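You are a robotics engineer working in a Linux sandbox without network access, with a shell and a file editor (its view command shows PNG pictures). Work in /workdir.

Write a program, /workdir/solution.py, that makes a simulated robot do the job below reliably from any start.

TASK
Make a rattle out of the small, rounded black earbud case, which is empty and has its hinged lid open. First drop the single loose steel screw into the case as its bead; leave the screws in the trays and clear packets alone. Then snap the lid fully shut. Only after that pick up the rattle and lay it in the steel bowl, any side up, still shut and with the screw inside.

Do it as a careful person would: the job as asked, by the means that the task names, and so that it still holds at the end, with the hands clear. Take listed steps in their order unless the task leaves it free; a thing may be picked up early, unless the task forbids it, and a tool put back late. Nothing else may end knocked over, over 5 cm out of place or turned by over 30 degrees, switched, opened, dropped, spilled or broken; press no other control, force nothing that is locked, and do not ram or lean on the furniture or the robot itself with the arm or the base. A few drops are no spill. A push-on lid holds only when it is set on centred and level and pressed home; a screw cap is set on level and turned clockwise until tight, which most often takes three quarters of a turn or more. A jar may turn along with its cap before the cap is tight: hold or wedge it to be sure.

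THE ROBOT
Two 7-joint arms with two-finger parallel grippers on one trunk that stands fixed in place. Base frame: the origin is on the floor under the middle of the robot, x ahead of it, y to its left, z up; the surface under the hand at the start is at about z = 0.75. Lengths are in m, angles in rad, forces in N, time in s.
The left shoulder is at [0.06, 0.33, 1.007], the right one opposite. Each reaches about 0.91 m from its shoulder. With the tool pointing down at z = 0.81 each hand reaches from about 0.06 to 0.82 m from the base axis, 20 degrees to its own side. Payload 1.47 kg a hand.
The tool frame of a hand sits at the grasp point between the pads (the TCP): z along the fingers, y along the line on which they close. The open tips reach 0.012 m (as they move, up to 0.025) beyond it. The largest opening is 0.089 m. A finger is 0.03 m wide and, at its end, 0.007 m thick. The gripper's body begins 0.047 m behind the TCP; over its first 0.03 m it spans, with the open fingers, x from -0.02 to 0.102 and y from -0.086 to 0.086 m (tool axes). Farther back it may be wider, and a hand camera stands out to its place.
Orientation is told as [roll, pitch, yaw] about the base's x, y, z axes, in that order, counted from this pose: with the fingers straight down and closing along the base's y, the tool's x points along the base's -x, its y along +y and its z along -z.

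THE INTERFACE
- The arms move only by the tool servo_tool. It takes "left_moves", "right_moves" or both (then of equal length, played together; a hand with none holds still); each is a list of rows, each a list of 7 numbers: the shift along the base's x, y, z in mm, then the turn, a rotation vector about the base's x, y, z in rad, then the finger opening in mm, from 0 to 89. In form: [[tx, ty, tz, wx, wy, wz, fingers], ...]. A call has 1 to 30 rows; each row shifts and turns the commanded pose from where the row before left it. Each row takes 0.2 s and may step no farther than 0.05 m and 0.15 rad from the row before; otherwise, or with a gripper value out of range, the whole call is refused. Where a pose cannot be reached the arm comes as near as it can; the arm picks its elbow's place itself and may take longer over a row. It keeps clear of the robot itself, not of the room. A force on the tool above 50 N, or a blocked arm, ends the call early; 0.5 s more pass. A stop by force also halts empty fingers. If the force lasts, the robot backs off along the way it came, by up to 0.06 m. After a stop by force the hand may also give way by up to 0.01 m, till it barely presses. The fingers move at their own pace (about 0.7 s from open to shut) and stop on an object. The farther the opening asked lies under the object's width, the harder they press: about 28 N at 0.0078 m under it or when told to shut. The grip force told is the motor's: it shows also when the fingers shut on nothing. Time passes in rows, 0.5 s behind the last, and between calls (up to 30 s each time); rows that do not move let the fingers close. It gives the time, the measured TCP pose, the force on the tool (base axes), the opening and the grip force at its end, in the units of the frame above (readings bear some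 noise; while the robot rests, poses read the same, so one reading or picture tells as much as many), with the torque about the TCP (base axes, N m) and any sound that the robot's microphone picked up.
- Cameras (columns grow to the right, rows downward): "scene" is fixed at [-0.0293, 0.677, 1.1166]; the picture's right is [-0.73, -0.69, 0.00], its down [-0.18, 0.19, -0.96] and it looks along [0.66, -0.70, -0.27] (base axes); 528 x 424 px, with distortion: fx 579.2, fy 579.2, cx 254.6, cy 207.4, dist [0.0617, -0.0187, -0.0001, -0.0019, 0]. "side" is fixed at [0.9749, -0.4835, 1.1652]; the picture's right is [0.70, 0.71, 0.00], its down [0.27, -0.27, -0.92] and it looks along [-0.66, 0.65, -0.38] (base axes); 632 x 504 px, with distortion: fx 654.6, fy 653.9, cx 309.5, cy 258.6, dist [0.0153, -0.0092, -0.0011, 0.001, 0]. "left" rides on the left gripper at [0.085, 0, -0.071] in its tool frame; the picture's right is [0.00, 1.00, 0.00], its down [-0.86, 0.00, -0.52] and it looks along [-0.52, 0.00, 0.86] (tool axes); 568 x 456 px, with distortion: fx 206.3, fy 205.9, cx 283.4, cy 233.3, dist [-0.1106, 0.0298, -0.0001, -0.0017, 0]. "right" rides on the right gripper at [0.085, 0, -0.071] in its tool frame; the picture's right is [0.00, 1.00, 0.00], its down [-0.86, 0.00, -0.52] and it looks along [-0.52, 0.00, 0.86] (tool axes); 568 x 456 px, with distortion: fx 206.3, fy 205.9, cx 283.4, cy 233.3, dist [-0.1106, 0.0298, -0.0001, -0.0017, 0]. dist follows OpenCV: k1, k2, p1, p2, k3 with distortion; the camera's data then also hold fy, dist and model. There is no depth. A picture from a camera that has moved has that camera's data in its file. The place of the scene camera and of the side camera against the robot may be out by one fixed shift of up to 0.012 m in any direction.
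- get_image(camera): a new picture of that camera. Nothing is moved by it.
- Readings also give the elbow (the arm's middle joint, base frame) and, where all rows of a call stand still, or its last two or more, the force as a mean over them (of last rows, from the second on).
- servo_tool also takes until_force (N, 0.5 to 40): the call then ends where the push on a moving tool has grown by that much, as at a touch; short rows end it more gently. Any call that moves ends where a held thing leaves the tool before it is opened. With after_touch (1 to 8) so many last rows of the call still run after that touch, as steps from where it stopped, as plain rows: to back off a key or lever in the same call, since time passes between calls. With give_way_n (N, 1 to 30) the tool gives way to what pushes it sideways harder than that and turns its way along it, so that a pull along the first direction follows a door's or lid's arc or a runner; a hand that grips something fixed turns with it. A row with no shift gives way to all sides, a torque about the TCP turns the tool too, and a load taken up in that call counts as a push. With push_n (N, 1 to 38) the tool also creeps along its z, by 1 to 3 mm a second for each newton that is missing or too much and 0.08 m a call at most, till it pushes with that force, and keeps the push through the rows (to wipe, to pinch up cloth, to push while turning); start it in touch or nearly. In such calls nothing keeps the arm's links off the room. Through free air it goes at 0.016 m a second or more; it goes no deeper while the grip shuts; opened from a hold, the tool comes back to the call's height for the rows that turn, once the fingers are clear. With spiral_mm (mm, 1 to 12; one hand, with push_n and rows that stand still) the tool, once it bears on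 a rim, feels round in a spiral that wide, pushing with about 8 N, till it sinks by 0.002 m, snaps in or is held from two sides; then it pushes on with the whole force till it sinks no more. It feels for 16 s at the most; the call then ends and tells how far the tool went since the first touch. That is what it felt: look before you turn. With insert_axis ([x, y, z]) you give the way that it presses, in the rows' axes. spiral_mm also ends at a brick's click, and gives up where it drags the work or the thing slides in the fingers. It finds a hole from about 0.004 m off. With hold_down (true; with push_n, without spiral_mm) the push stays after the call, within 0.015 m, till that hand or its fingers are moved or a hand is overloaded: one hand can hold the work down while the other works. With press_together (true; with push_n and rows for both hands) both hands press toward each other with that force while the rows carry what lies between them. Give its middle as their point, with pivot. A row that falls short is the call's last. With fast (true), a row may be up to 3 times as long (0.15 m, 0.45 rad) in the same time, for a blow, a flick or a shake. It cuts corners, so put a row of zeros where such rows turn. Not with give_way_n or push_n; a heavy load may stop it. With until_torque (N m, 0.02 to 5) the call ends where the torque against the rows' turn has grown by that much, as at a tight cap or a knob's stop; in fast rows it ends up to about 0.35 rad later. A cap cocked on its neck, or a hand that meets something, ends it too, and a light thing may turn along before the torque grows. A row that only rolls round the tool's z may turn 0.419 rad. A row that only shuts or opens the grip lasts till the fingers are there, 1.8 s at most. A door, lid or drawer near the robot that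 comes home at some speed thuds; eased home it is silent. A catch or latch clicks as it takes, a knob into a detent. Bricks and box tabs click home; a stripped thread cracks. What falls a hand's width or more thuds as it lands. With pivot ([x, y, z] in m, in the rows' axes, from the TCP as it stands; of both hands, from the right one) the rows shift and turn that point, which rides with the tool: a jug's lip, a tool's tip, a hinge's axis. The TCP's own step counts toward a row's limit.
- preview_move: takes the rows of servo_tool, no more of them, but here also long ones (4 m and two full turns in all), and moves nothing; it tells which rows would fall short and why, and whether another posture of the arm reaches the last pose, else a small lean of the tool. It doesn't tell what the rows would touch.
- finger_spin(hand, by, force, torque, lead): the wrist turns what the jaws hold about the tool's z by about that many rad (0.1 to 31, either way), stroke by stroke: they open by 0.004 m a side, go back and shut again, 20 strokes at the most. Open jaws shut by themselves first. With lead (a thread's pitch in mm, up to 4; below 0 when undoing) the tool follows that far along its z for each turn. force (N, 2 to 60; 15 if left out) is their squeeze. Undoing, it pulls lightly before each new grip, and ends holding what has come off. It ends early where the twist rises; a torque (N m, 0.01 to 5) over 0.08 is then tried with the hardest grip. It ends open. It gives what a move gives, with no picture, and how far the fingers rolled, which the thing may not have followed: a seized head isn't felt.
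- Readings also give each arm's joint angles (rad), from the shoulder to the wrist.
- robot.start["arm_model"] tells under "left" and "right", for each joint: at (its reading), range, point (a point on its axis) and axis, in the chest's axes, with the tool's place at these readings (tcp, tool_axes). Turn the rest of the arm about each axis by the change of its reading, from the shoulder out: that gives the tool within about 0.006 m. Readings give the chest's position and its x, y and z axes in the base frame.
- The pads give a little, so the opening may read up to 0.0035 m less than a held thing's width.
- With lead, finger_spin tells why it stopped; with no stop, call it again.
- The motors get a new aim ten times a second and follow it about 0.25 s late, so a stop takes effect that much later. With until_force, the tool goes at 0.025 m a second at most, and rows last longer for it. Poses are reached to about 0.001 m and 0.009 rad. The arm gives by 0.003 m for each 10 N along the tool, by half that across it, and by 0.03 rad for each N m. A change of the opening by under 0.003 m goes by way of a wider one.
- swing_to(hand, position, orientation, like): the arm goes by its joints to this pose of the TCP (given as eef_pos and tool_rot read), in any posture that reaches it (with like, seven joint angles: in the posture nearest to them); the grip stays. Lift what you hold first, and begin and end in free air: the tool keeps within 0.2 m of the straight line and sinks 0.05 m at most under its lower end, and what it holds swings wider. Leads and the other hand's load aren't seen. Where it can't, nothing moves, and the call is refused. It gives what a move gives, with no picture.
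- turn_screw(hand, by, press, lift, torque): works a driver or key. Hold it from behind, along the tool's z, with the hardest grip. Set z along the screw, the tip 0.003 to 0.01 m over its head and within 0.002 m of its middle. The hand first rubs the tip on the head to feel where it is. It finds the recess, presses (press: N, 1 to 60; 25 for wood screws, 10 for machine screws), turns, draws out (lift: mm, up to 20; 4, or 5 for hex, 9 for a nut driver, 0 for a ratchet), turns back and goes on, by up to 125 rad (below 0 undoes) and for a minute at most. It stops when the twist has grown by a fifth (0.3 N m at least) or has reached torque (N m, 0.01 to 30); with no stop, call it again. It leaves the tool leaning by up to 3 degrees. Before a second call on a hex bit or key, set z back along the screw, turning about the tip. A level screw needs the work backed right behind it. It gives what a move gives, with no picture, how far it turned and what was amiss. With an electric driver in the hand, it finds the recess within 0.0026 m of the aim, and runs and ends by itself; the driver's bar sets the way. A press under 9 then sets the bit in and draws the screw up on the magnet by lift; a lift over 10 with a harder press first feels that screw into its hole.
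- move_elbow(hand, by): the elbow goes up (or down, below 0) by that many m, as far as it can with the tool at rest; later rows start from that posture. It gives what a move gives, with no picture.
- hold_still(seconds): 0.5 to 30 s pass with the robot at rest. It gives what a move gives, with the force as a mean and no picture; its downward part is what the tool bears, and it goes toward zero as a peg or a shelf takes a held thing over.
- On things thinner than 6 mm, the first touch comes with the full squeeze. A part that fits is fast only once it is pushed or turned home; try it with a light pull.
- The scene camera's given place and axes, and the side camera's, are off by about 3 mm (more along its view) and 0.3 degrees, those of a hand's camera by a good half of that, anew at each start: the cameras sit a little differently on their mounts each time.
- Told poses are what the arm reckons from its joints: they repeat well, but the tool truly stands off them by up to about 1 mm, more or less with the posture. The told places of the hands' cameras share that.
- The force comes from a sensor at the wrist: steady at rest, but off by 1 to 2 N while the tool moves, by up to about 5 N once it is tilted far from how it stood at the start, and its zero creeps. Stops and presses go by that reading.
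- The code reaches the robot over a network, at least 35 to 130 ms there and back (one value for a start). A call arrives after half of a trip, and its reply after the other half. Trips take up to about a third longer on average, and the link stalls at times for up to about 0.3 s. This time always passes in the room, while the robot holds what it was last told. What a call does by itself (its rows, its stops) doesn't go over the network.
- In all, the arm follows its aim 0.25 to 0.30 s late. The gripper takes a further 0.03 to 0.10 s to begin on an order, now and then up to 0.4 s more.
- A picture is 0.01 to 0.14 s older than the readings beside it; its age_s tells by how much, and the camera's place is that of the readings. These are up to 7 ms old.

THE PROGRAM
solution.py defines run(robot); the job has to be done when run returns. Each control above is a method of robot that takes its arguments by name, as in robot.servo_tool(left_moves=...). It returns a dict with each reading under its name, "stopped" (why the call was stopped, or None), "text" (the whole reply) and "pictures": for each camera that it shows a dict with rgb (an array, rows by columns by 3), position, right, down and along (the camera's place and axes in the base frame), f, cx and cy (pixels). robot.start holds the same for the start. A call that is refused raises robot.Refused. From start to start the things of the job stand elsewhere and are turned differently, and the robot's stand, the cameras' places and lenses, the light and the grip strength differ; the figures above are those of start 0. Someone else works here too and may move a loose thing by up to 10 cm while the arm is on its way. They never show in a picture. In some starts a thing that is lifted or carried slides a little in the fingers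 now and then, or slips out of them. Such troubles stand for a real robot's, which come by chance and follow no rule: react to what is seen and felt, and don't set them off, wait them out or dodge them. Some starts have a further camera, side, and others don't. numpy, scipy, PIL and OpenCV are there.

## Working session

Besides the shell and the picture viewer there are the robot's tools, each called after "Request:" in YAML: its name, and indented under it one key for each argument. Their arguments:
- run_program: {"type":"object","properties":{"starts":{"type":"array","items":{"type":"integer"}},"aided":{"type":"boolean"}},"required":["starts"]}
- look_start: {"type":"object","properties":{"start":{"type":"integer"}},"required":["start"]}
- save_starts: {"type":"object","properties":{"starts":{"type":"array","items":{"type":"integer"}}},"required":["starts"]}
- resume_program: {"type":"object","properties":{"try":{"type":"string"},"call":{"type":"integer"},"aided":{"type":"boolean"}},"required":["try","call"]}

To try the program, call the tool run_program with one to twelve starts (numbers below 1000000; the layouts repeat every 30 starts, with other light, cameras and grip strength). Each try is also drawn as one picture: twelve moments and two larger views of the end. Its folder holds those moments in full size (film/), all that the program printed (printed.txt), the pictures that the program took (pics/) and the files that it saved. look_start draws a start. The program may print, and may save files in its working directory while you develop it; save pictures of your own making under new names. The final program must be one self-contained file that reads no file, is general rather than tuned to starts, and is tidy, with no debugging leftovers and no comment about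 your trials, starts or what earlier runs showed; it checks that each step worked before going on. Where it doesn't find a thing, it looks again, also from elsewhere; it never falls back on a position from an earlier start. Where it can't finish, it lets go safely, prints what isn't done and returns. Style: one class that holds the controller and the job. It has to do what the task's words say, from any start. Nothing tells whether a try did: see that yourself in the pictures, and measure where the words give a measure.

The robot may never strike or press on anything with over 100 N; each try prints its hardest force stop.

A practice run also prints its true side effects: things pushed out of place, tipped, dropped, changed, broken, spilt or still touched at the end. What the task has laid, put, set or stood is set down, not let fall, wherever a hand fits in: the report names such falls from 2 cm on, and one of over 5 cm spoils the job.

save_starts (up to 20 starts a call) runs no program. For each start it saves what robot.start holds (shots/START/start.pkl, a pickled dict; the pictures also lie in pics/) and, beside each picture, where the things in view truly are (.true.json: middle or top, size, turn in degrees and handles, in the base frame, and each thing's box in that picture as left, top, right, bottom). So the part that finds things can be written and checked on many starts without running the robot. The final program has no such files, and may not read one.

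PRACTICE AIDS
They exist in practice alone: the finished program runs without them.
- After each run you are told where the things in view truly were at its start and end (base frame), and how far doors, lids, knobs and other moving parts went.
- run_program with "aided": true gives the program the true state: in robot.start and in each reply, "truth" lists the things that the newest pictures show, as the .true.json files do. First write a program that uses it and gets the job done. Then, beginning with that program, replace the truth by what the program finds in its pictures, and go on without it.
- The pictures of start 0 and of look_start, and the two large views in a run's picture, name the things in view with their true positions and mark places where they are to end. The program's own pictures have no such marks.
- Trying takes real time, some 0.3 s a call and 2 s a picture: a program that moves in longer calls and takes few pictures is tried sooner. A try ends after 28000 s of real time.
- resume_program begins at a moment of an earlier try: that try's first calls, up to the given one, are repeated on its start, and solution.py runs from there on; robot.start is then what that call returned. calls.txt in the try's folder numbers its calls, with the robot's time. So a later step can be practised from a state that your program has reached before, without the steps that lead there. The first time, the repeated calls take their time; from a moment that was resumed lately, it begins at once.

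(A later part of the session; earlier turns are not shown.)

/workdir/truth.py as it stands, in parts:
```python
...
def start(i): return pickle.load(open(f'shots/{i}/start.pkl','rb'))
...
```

View /workdir/pics/m_scene.png

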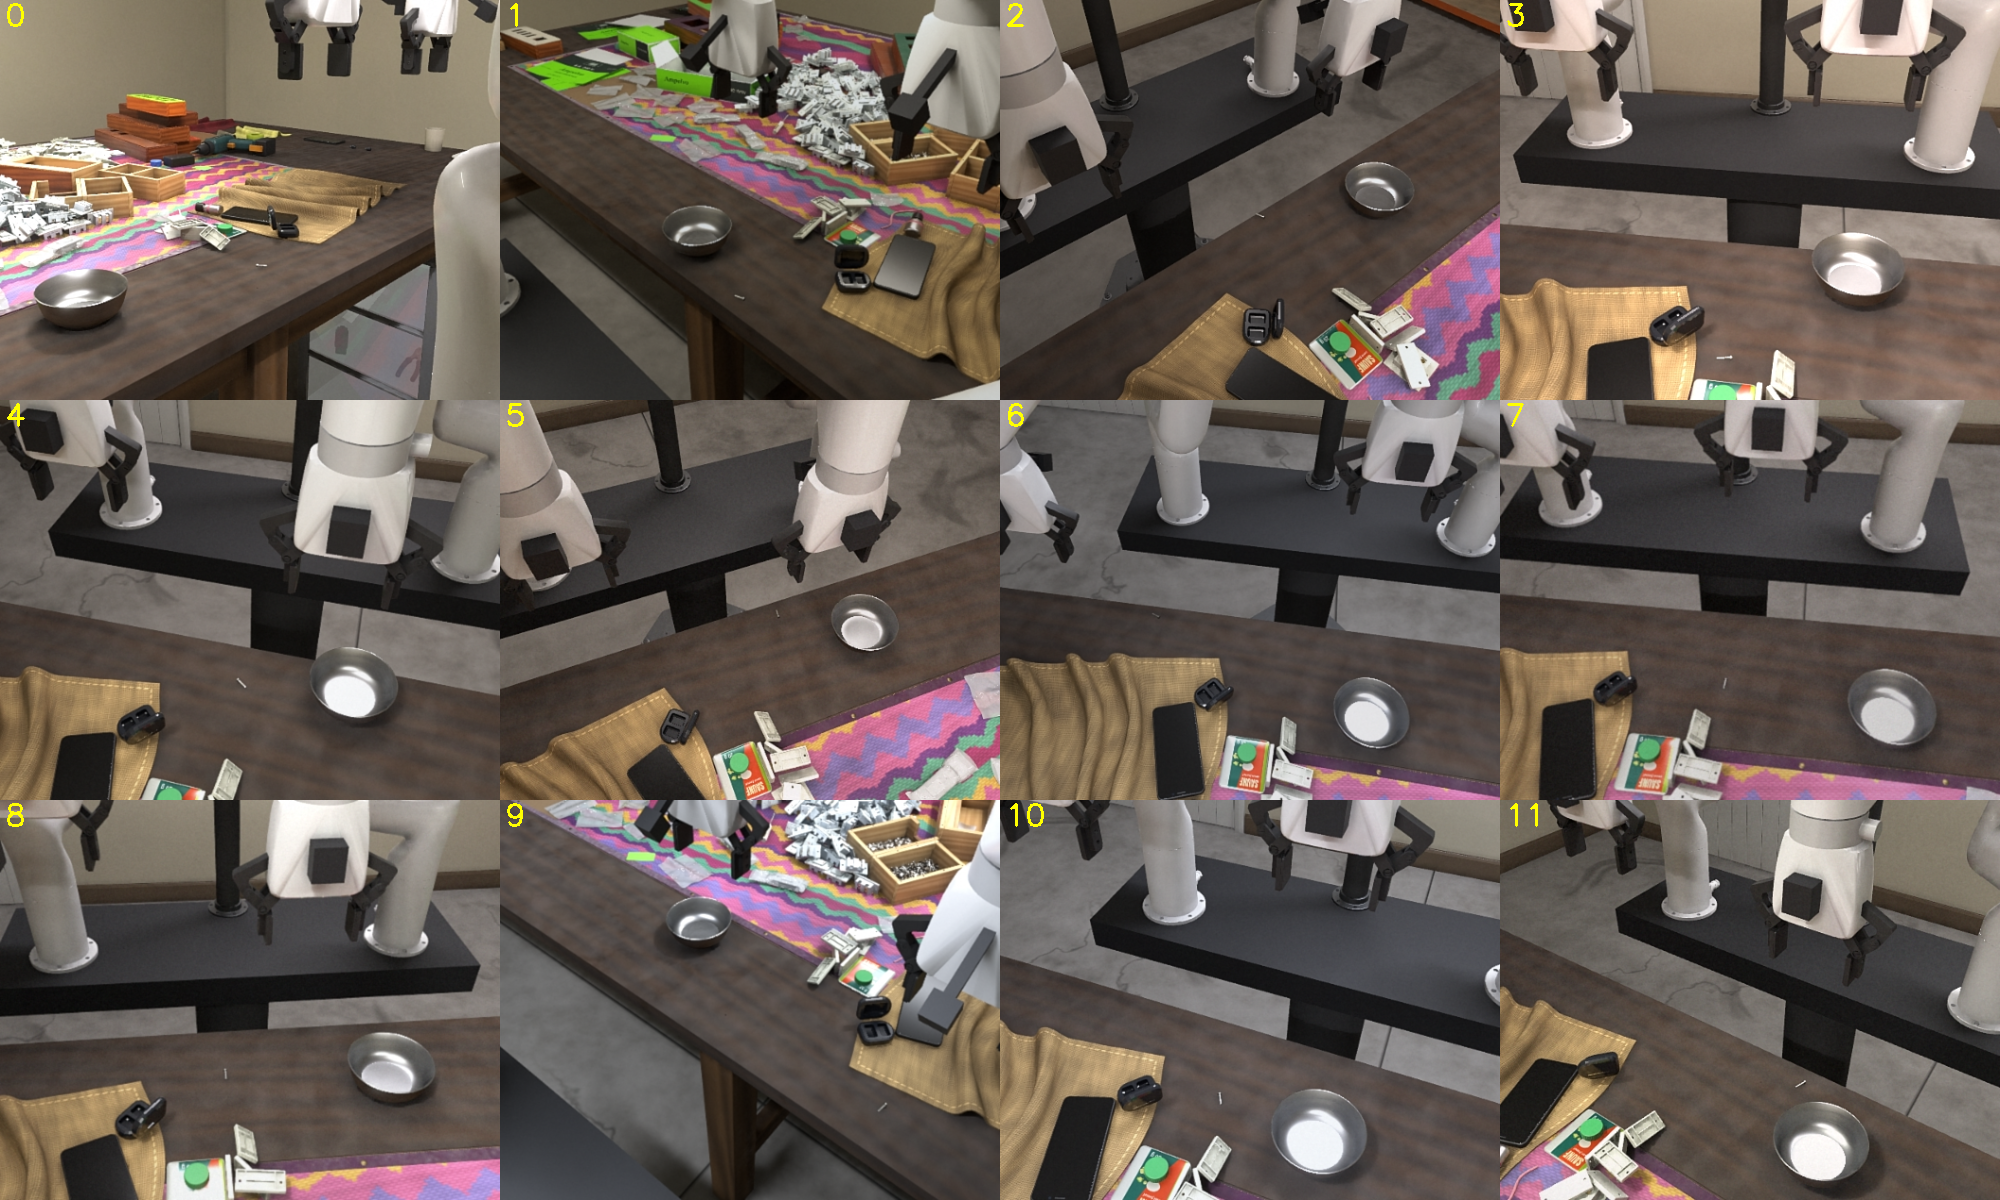

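View /workdir/pics/m_side.png

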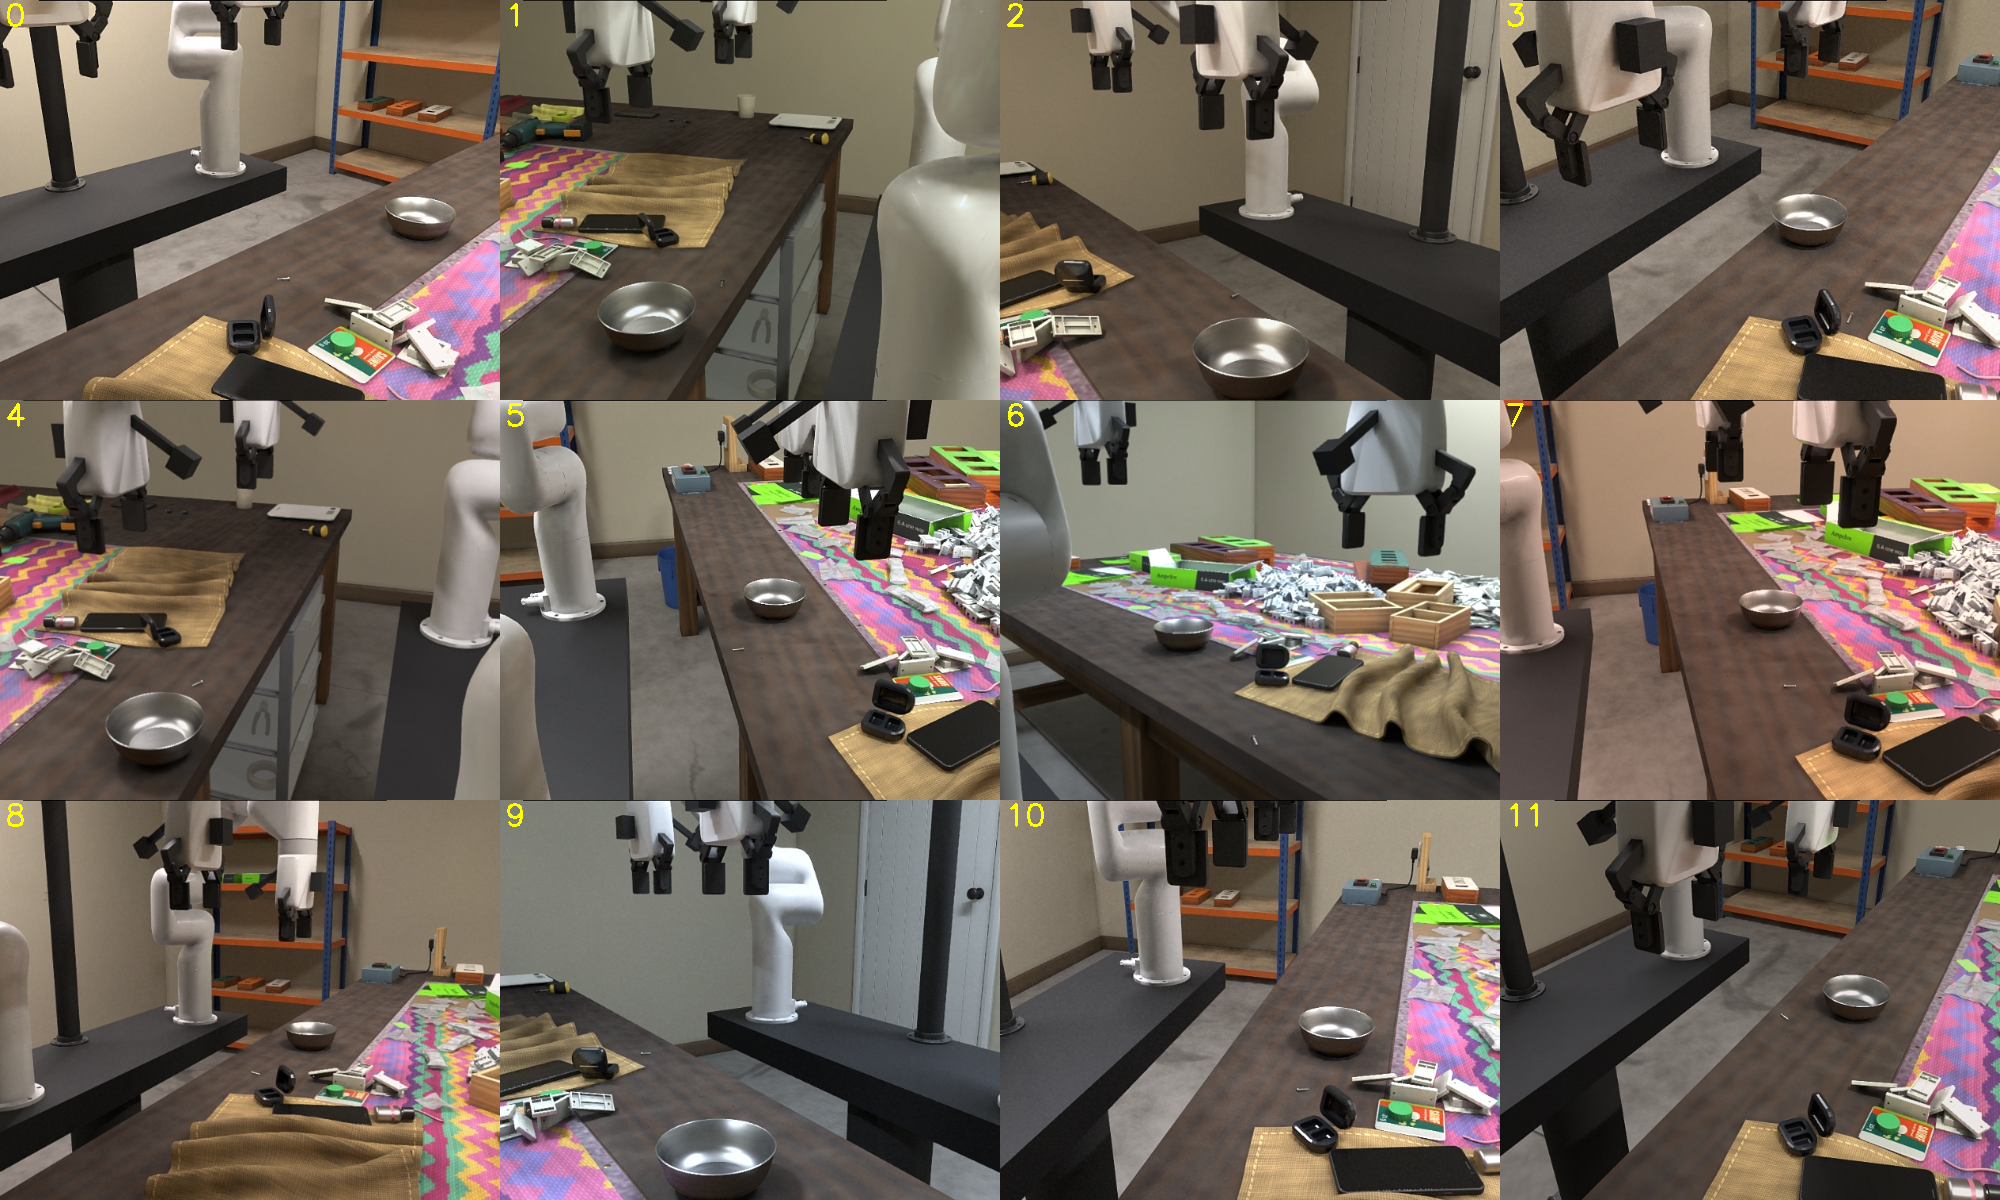

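```bash
cd /workdir; python3 - <<'E'
import cv2,numpy as np,json
ims=[]
for i in range(30):
  for cam in ['side']:
    try: T=json.load(open(f'shots/{i}/pics/000_{cam}.true.json'))['things']
    except: continue
    t=[x for x in T if x['name']=='earbud case']
    if not t: continue
    b=t[0]['box']; cx=(b[0]+b[2])//2; cy=(b[1]+b[3])//2-10
    im=cv2.imread(f'shots/{i}/pics/000_{cam}.png'); im=cv2.copyMakeBorder(im,60,60,60,60,0)
    c=im[cy+10:cy+110,cx+10:cx+110]; c=cv2.resize(c,(330,330),interpolation=cv2.INTER_CUBIC)
    c=(255*(c/255.)**0.6).astype(np.uint8)
    cv2.putText(c,str(i),(5,25),0,1,(0,255,255),2); ims.append(c)
while len(ims)%6: ims.append(ims[0]*0)
cv2.imwrite('pics/m_case.png',np.vstack([np.hstack(ims[k*6:k*6+6]) for k in range(len(ims)//6)]))
E
```

```text
(no output)
```

View /workdir/pics/m_case.png

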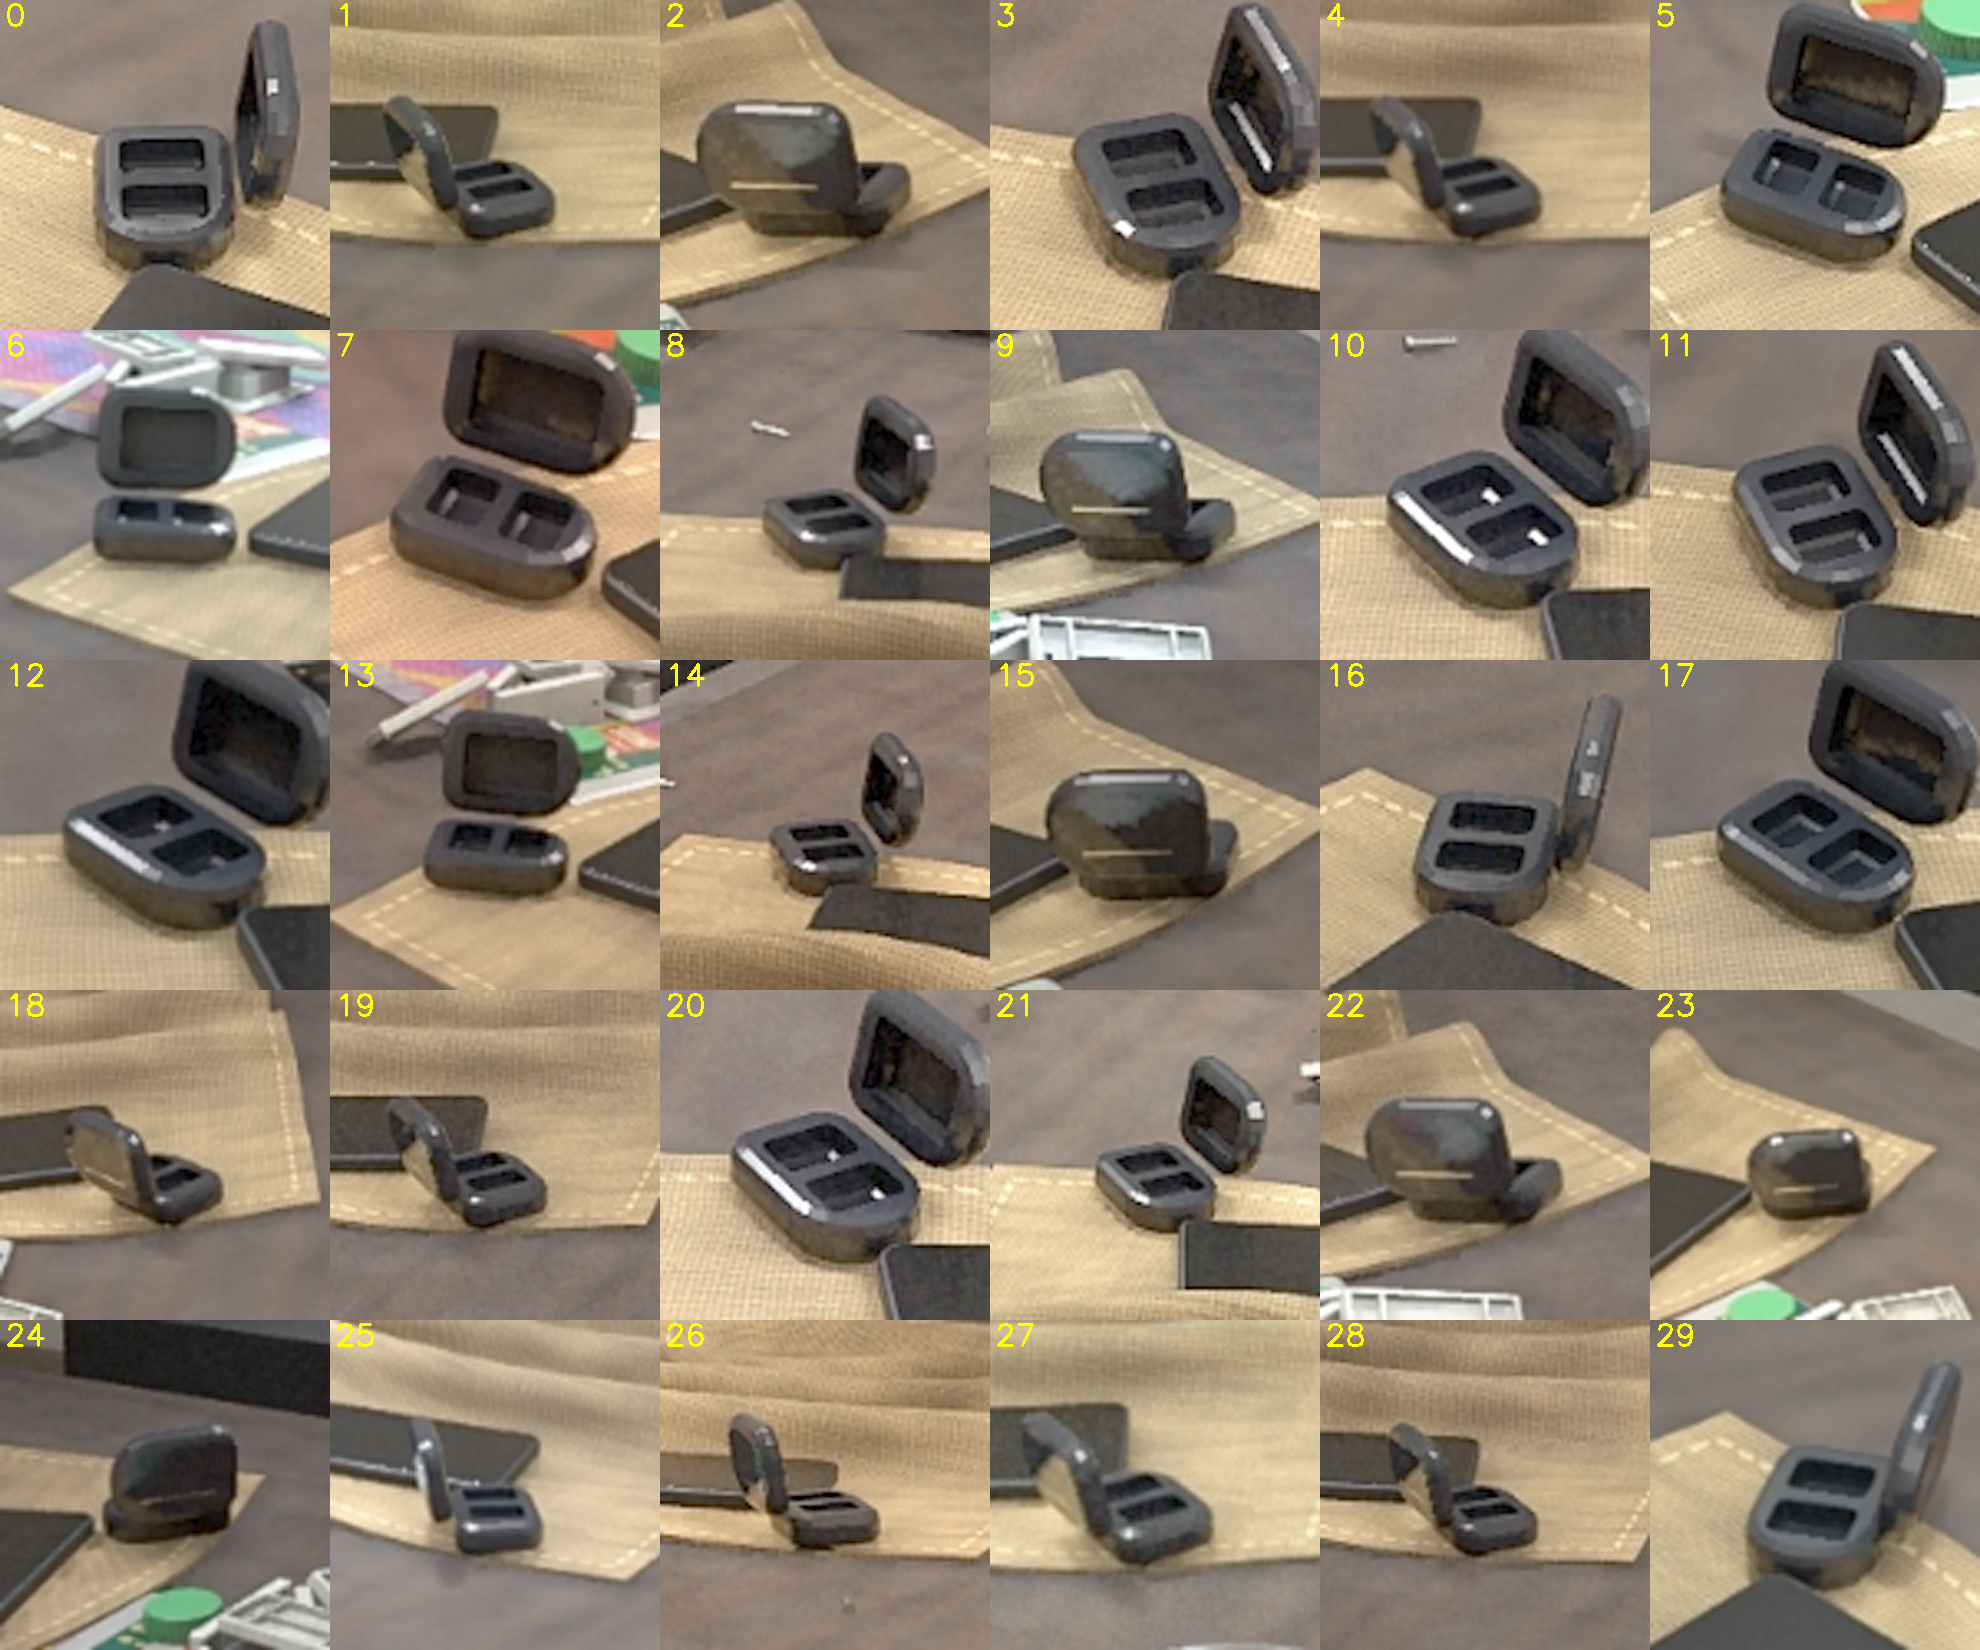

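```bash
cd /workdir; mkdir -p dev; cat > dev/base.py <<'E'
import numpy as np, cv2, math
from scipy.spatial.transform import Rotation as Rot
R0=np.diag([-1.,1.,-1.])
def tool(yaw,pitch=0.,roll=0.):
    return Rot.from_euler('xyz',[roll,pitch,yaw]).as_matrix()@R0
class B:
    def __init__(s,robot):
        s.r=robot; s.last=robot.start; s.gap={'left':89.,'right':89.}
    def pose(s,h):
        return np.array(s.last[h+'_eef_pos']), Rot.from_euler('xyz',s.last[h+'_tool_rot']).as_matrix()@R0
    def rows(s,h,p,R=None,gap=None,step=0.04,turn=0.14):
        p0,Ra=s.pose(h)
        R=Ra if R is None else R
        d=np.array(p)-p0; w=Rot.from_matrix(R@Ra.T).as_rotvec()
        n=max(1,math.ceil(np.linalg.norm(d)/step),math.ceil(np.linalg.norm(w)/turn))
        if gap is not None: s.gap[h]=gap
        return [list(map(float,[*(d/n*1000),*(w/n),s.gap[h]]))]*n
    def send(s,h,rows,**k):
        for i in range(0,len(rows),30):
            s.last=s.r.servo_tool(**{h+'_moves':rows[i:i+30]},**k)
            if s.last['stopped']: break
        return s.last
    def move(s,h,p,R=None,gap=None,step=0.04,turn=0.14,**k):
        r=s.send(h,s.rows(h,p,R,gap,step,turn),**k)
        s.say(h,p)
        return r
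    def say(s,h,p=None):
        r=s.last
        print(h,'t',r['clock'],'pos',r[h+'_eef_pos'],'want',None if p is None else np.round(p,4),'rot',r[h+'_tool_rot'],'F',r[h+'_wrist_force'],'gap',r[h+'_finger_gap'],r[h+'_grip_force'],'stop',r['stopped'],'pics',list(r.get('pictures',{})), 'J',r[h+'_joint angles'])
    def grip(s,h,g):
        s.gap[h]=g
        s.send(h,[[0,0,0,0,0,0,g]]); s.say(h)
    def pic(s,c):
        return s.r.get_image(camera=c)
E
cat > dev/e1.py <<'E'
def run(robot):
    b=B(robot)
    T={t['name']:t for t in robot.start['truth']} if isinstance(robot.start['truth'],list) else robot.start['truth']
    print(T)
    c=np.array(T['earbud case']['centre']); sc=np.array(T['screw']['centre'])
    yaw=math.radians(48)
    h='right'
    for z in (0.95,0.88,0.84):
        b.move(h,[c[0],c[1],z],tool(yaw)); r=b.pic(h)
    print(b.last['text']); print(r.keys(), r['text'])
    d=np.array([math.cos(yaw),math.sin(yaw),0])
    for off,z in ((0.04,0.85),(0.085,0.85),(-0.04,0.85)):
        b.move(h,np.array([c[0],c[1],z])+off*d,tool(yaw)); b.pic(h)
    # camera straight down
    R=tool(yaw,math.radians(31))
    for z in (0.90,):
        cam=np.array([c[0],c[1],0.93]); p=cam-R@np.array([0.085,0,-0.071])
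        b.move(h,p,R); b.pic(h); b.pic('scene'); b.pic('side')
    b.move(h,[c[0],c[1],0.88],tool(yaw))
    b.move(h,[c[0],c[1],0.86],tool(-0.73)); b.pic(h)
    b.move(h,[0.40,-0.2,0.86],tool(0),gap=0); b.grip(h,0); b.pic(h)
    for g in (0,10,20,50,89):
        b.move(h,[0.38,-0.15,0.80],tool(0),gap=g); b.grip(h,g)
        r=b.move(h,[0.38,-0.15,0.75],step=0.004,until_force=3); print(r['text']); b.pic(h)
    b.move(h,[0.40,-0.3,1.0],tool(0))
    h='left'
    b.move(h,[sc[0],sc[1],0.9],tool(0)); b.pic(h)
    b.move(h,[sc[0],sc[1],0.82],tool(0)); b.pic(h)
    b.move(h,[sc[0],sc[1],0.92],tool(0))
    for tgt in ([0.599,-0.117,0.78],[0.599,-0.117,0.9],[0.549,-0.167,0.78],[0.62,-0.14,0.78],[0.65,-0.15,0.78]):
      for yw in (48,-42,-132,138):
        rows=b.rows(h,tgt,tool(math.radians(yw)),step=0.3,turn=1)
        print(tgt,yw,robot.preview_move(left_moves=rows))
E
cat dev/base.py dev/e1.py > solution.py
```

```text
(no output)
```

Request:
run_program:
  starts: [1]
  aided: true

```text
start 1: the program ran to its end; ended at 47 s after 68 calls; force stops 0; side effects: none; picture: runs/003_start1/film.png
truly, at the start (base frame, m): screw middle [0.35, 0.04, 0.752], turned -75.0 degrees; earbud case middle [0.499, -0.067, 0.76], turned -42.0 degrees; earbud case lid middle [0.52, -0.044, 0.789], turned to 100.0 degrees (shut 0.0, open 100.0); steel bowl middle [0.392, 0.191, 0.773], turned 43.0 degrees; blanking plate middle [0.554, 0.074, 0.768], turned 180.0 degrees; blanking plate middle [0.618, 0.085, 0.782], turned -97.0 degrees; blanking plate middle [0.603, 0.077, 0.766], turned 37.0 degrees; blanking plate middle [0.606, 0.05, 0.765], turned -180.0 degrees; green bottle cap middle [0.591, 0.012, 0.762], turned -90.0 degrees; blanking plate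 middle [0.642, 0.089, 0.764], turned -97.0 degrees; fennel sachet middle [0.605, 0.011, 0.754], its own corners [[0.564, 0.046, 0.754], [0.564, -0.024, 0.754], [0.645, -0.024, 0.754], [0.645, 0.046, 0.754]], 100% lying open; blanking plate middle [0.676, 0.061, 0.774], turned 152.0 degrees; socket insert middle [0.671, 0.072, 0.76], turned 7.0 degrees; black phone middle [0.599, -0.099, 0.759], turned -71.0 degrees; jute sacking middle [0.624, -0.294, 0.76], its own corners [[0.422, -0.065, 0.753], [0.519, -0.596, 0.752], [0.849, -0.536, 0.754], [0.746, -0.027, 0.754]], 70% lying open; small oil bottle middle [0.703, -0.054, 0.765], turned 111.0 degrees
truly, at the end (base frame, m): screw middle [0.35, 0.04, 0.752], turned -75.0 degrees; earbud case middle [0.499, -0.067, 0.76], turned -42.0 degrees; earbud case lid middle [0.52, -0.044, 0.789], turned to 100.0 degrees (shut 0.0, open 100.0); steel bowl middle [0.392, 0.191, 0.773], turned 43.0 degrees; blanking plate middle [0.554, 0.074, 0.768], turned 180.0 degrees; green bottle cap middle [0.591, 0.012, 0.762], turned -90.0 degrees; blanking plate middle [0.603, 0.077, 0.766], turned 37.0 degrees; blanking plate middle [0.606, 0.05, 0.765], turned -180.0 degrees; blanking plate middle [0.618, 0.085, 0.782], turned -97.0 degrees; fennel sachet middle [0.605, 0.011, 0.754], its own corners [[0.564, 0.046, 0.754], [0.564, -0.024, 0.754], [0.645, -0.024, 0.754], [0.645, 0.046, 0.754]], 100% lying open; black phone middle [0.599, -0.099, 0.759], turned -71.0 degrees; jute sacking middle [0.624, -0.294, 0.76], its own corners [[0.422, -0.065, 0.753], [0.519, -0.596, 0.752], [0.849, -0.536, 0.754], [0.746, -0.027, 0.754]], 70% lying open; blanking plate middle [0.642, 0.089, 0.764], turned -97.0 degrees; blanking plate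 middle [0.676, 0.061, 0.774], turned 152.0 degrees; socket insert middle [0.671, 0.072, 0.76], turned 7.0 degrees; small oil bottle middle [0.703, -0.054, 0.765], turned 111.0 degrees
truly, parts that move: earbud case lid turns from 0 (shut) to 100 (open) degrees: 100 at the start, 100 to 100 on the way, 100 at the end
: [0.752, 0.769]}, {'name': 'earbud case lid', 'centre': [0.52, -0.044, 0.789], 'handles': [[0.522, -0.044, 0.809]], 'moves': 'turns', 'axis': [-0.74, 0.67, 0.03], 'pivot': [0.513, -0.051, 0.768], 'now': 100.0, 'shut_open': [0.0, 100.0]}, {'name': 'steel bowl', 'centre': [0.392, 0.191, 0.773], 'size': [0.12, 0.117, 0.046], 'yaw': 43.0, 'tilt': 0, 'foot_top_z': [0.75, 0.796]}, {'name': 'blanking plate', 'centre': [0.554, 0.074, 0.768], 'size': [0.058, 0.027, 0.006], 'yaw': 180.0, 'tilt': 142, 'foot_top_z': [0.75, 0.786]}, {'name': 'green bottle cap', 'centre': [0.591, 0.012, 0.762], 'size': [0.031, 0.03, 0.011], 'yaw': -90.0, 'tilt': 0, 'foot_top_z': [0.756, 0.767]}, {'name': 'blanking plate', 'centre': [0.603, 0.077, 0.766], 'size': [0.058, 0.027, 0.006], 'yaw': 37.0, 'tilt': 90, 'foot_top_z': [0.752, 0.779]}, {'name': 'blanking plate', 'centre': [0.606, 0.05, 0.765], 'size': [0.058, 0.027, 0.006], 'yaw': -180.0, 'tilt': 90, 'foot_top_z': [0.752, 0.779]}, {'name': 'blanking plate', 'centre': [0.618, 0.085, 0.782], 'size': [0.058, 0.027, 0.006], 'yaw': -97.0, 'tilt': 180, 'foot_top_z': [0.779, 0.785]}, {'name': 'fennel sachet', 'centre': [0.605, 0.011, 0.754], 'corners': [[0.645, -0.024, 0.754], [0.645, 0.046, 0.754], [0.564, 0.046, 0.754], [0.564, -0.024, 0.754]], 'top_z': 0.755, 'own_corners': [[0.564, 0.046, 0.754], [0.564, -0.024, 0.754], [0.645, -0.024, 0.754], [0.645, 0.046, 0.754]], 'lies_open': 1.0}, {'name': 'black phone', 'centre': [0.599, -0.099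, 0.759], 'size': [0.072, 0.152, 0.009], 'yaw': -71.0, 'tilt': 1, 'foot_top_z': [0.753, 0.764]}, {'name': 'jute sacking', 'centre': [0.624, -0.294, 0.76], 'corners': [[0.849, -0.536, 0.754], [0.746, -0.027, 0.754], [0.422, -0.065, 0.753], [0.519, -0.596, 0.752]], 'top_z': 0.796, 'own_corners': [[0.422, -0.065, 0.753], [0.519, -0.596, 0.752], [0.849, -0.536, 0.754], [0.746, -0.027, 0.754]], 'lies_open': 0.7}, {'name': 'blanking plate', 'centre': [0.642, 0.089, 0.764], 'size': [0.058, 0.027, 0.006], 'yaw': -97.0, 'tilt': 48, 'foot_top_z': [0.752, 0.776]}, {'name': 'blanking plate', 'centre': [0.676, 0.061, 0.774], 'size': [0.058, 0.027, 0.006], 'yaw': 152.0, 'tilt': 10, 'foot_top_z': [0.765, 0.783]}, {'name': 'socket insert', 'centre': [0.671, 0.072, 0.76], 'size': [0.056, 0.054, 0.016], 'yaw': 7.0, 'tilt': 180, 'foot_top_z': [0.752, 0.768]}, {'name': 'small oil bottle', 'centre': [0.703, -0.054, 0.765], 'size': [0.031, 0.021, 0.055], 'yaw': 111.0, 'tilt': 89, 'foot_top_z': [0.752, 0.778]}], 'pictures': {}}
```

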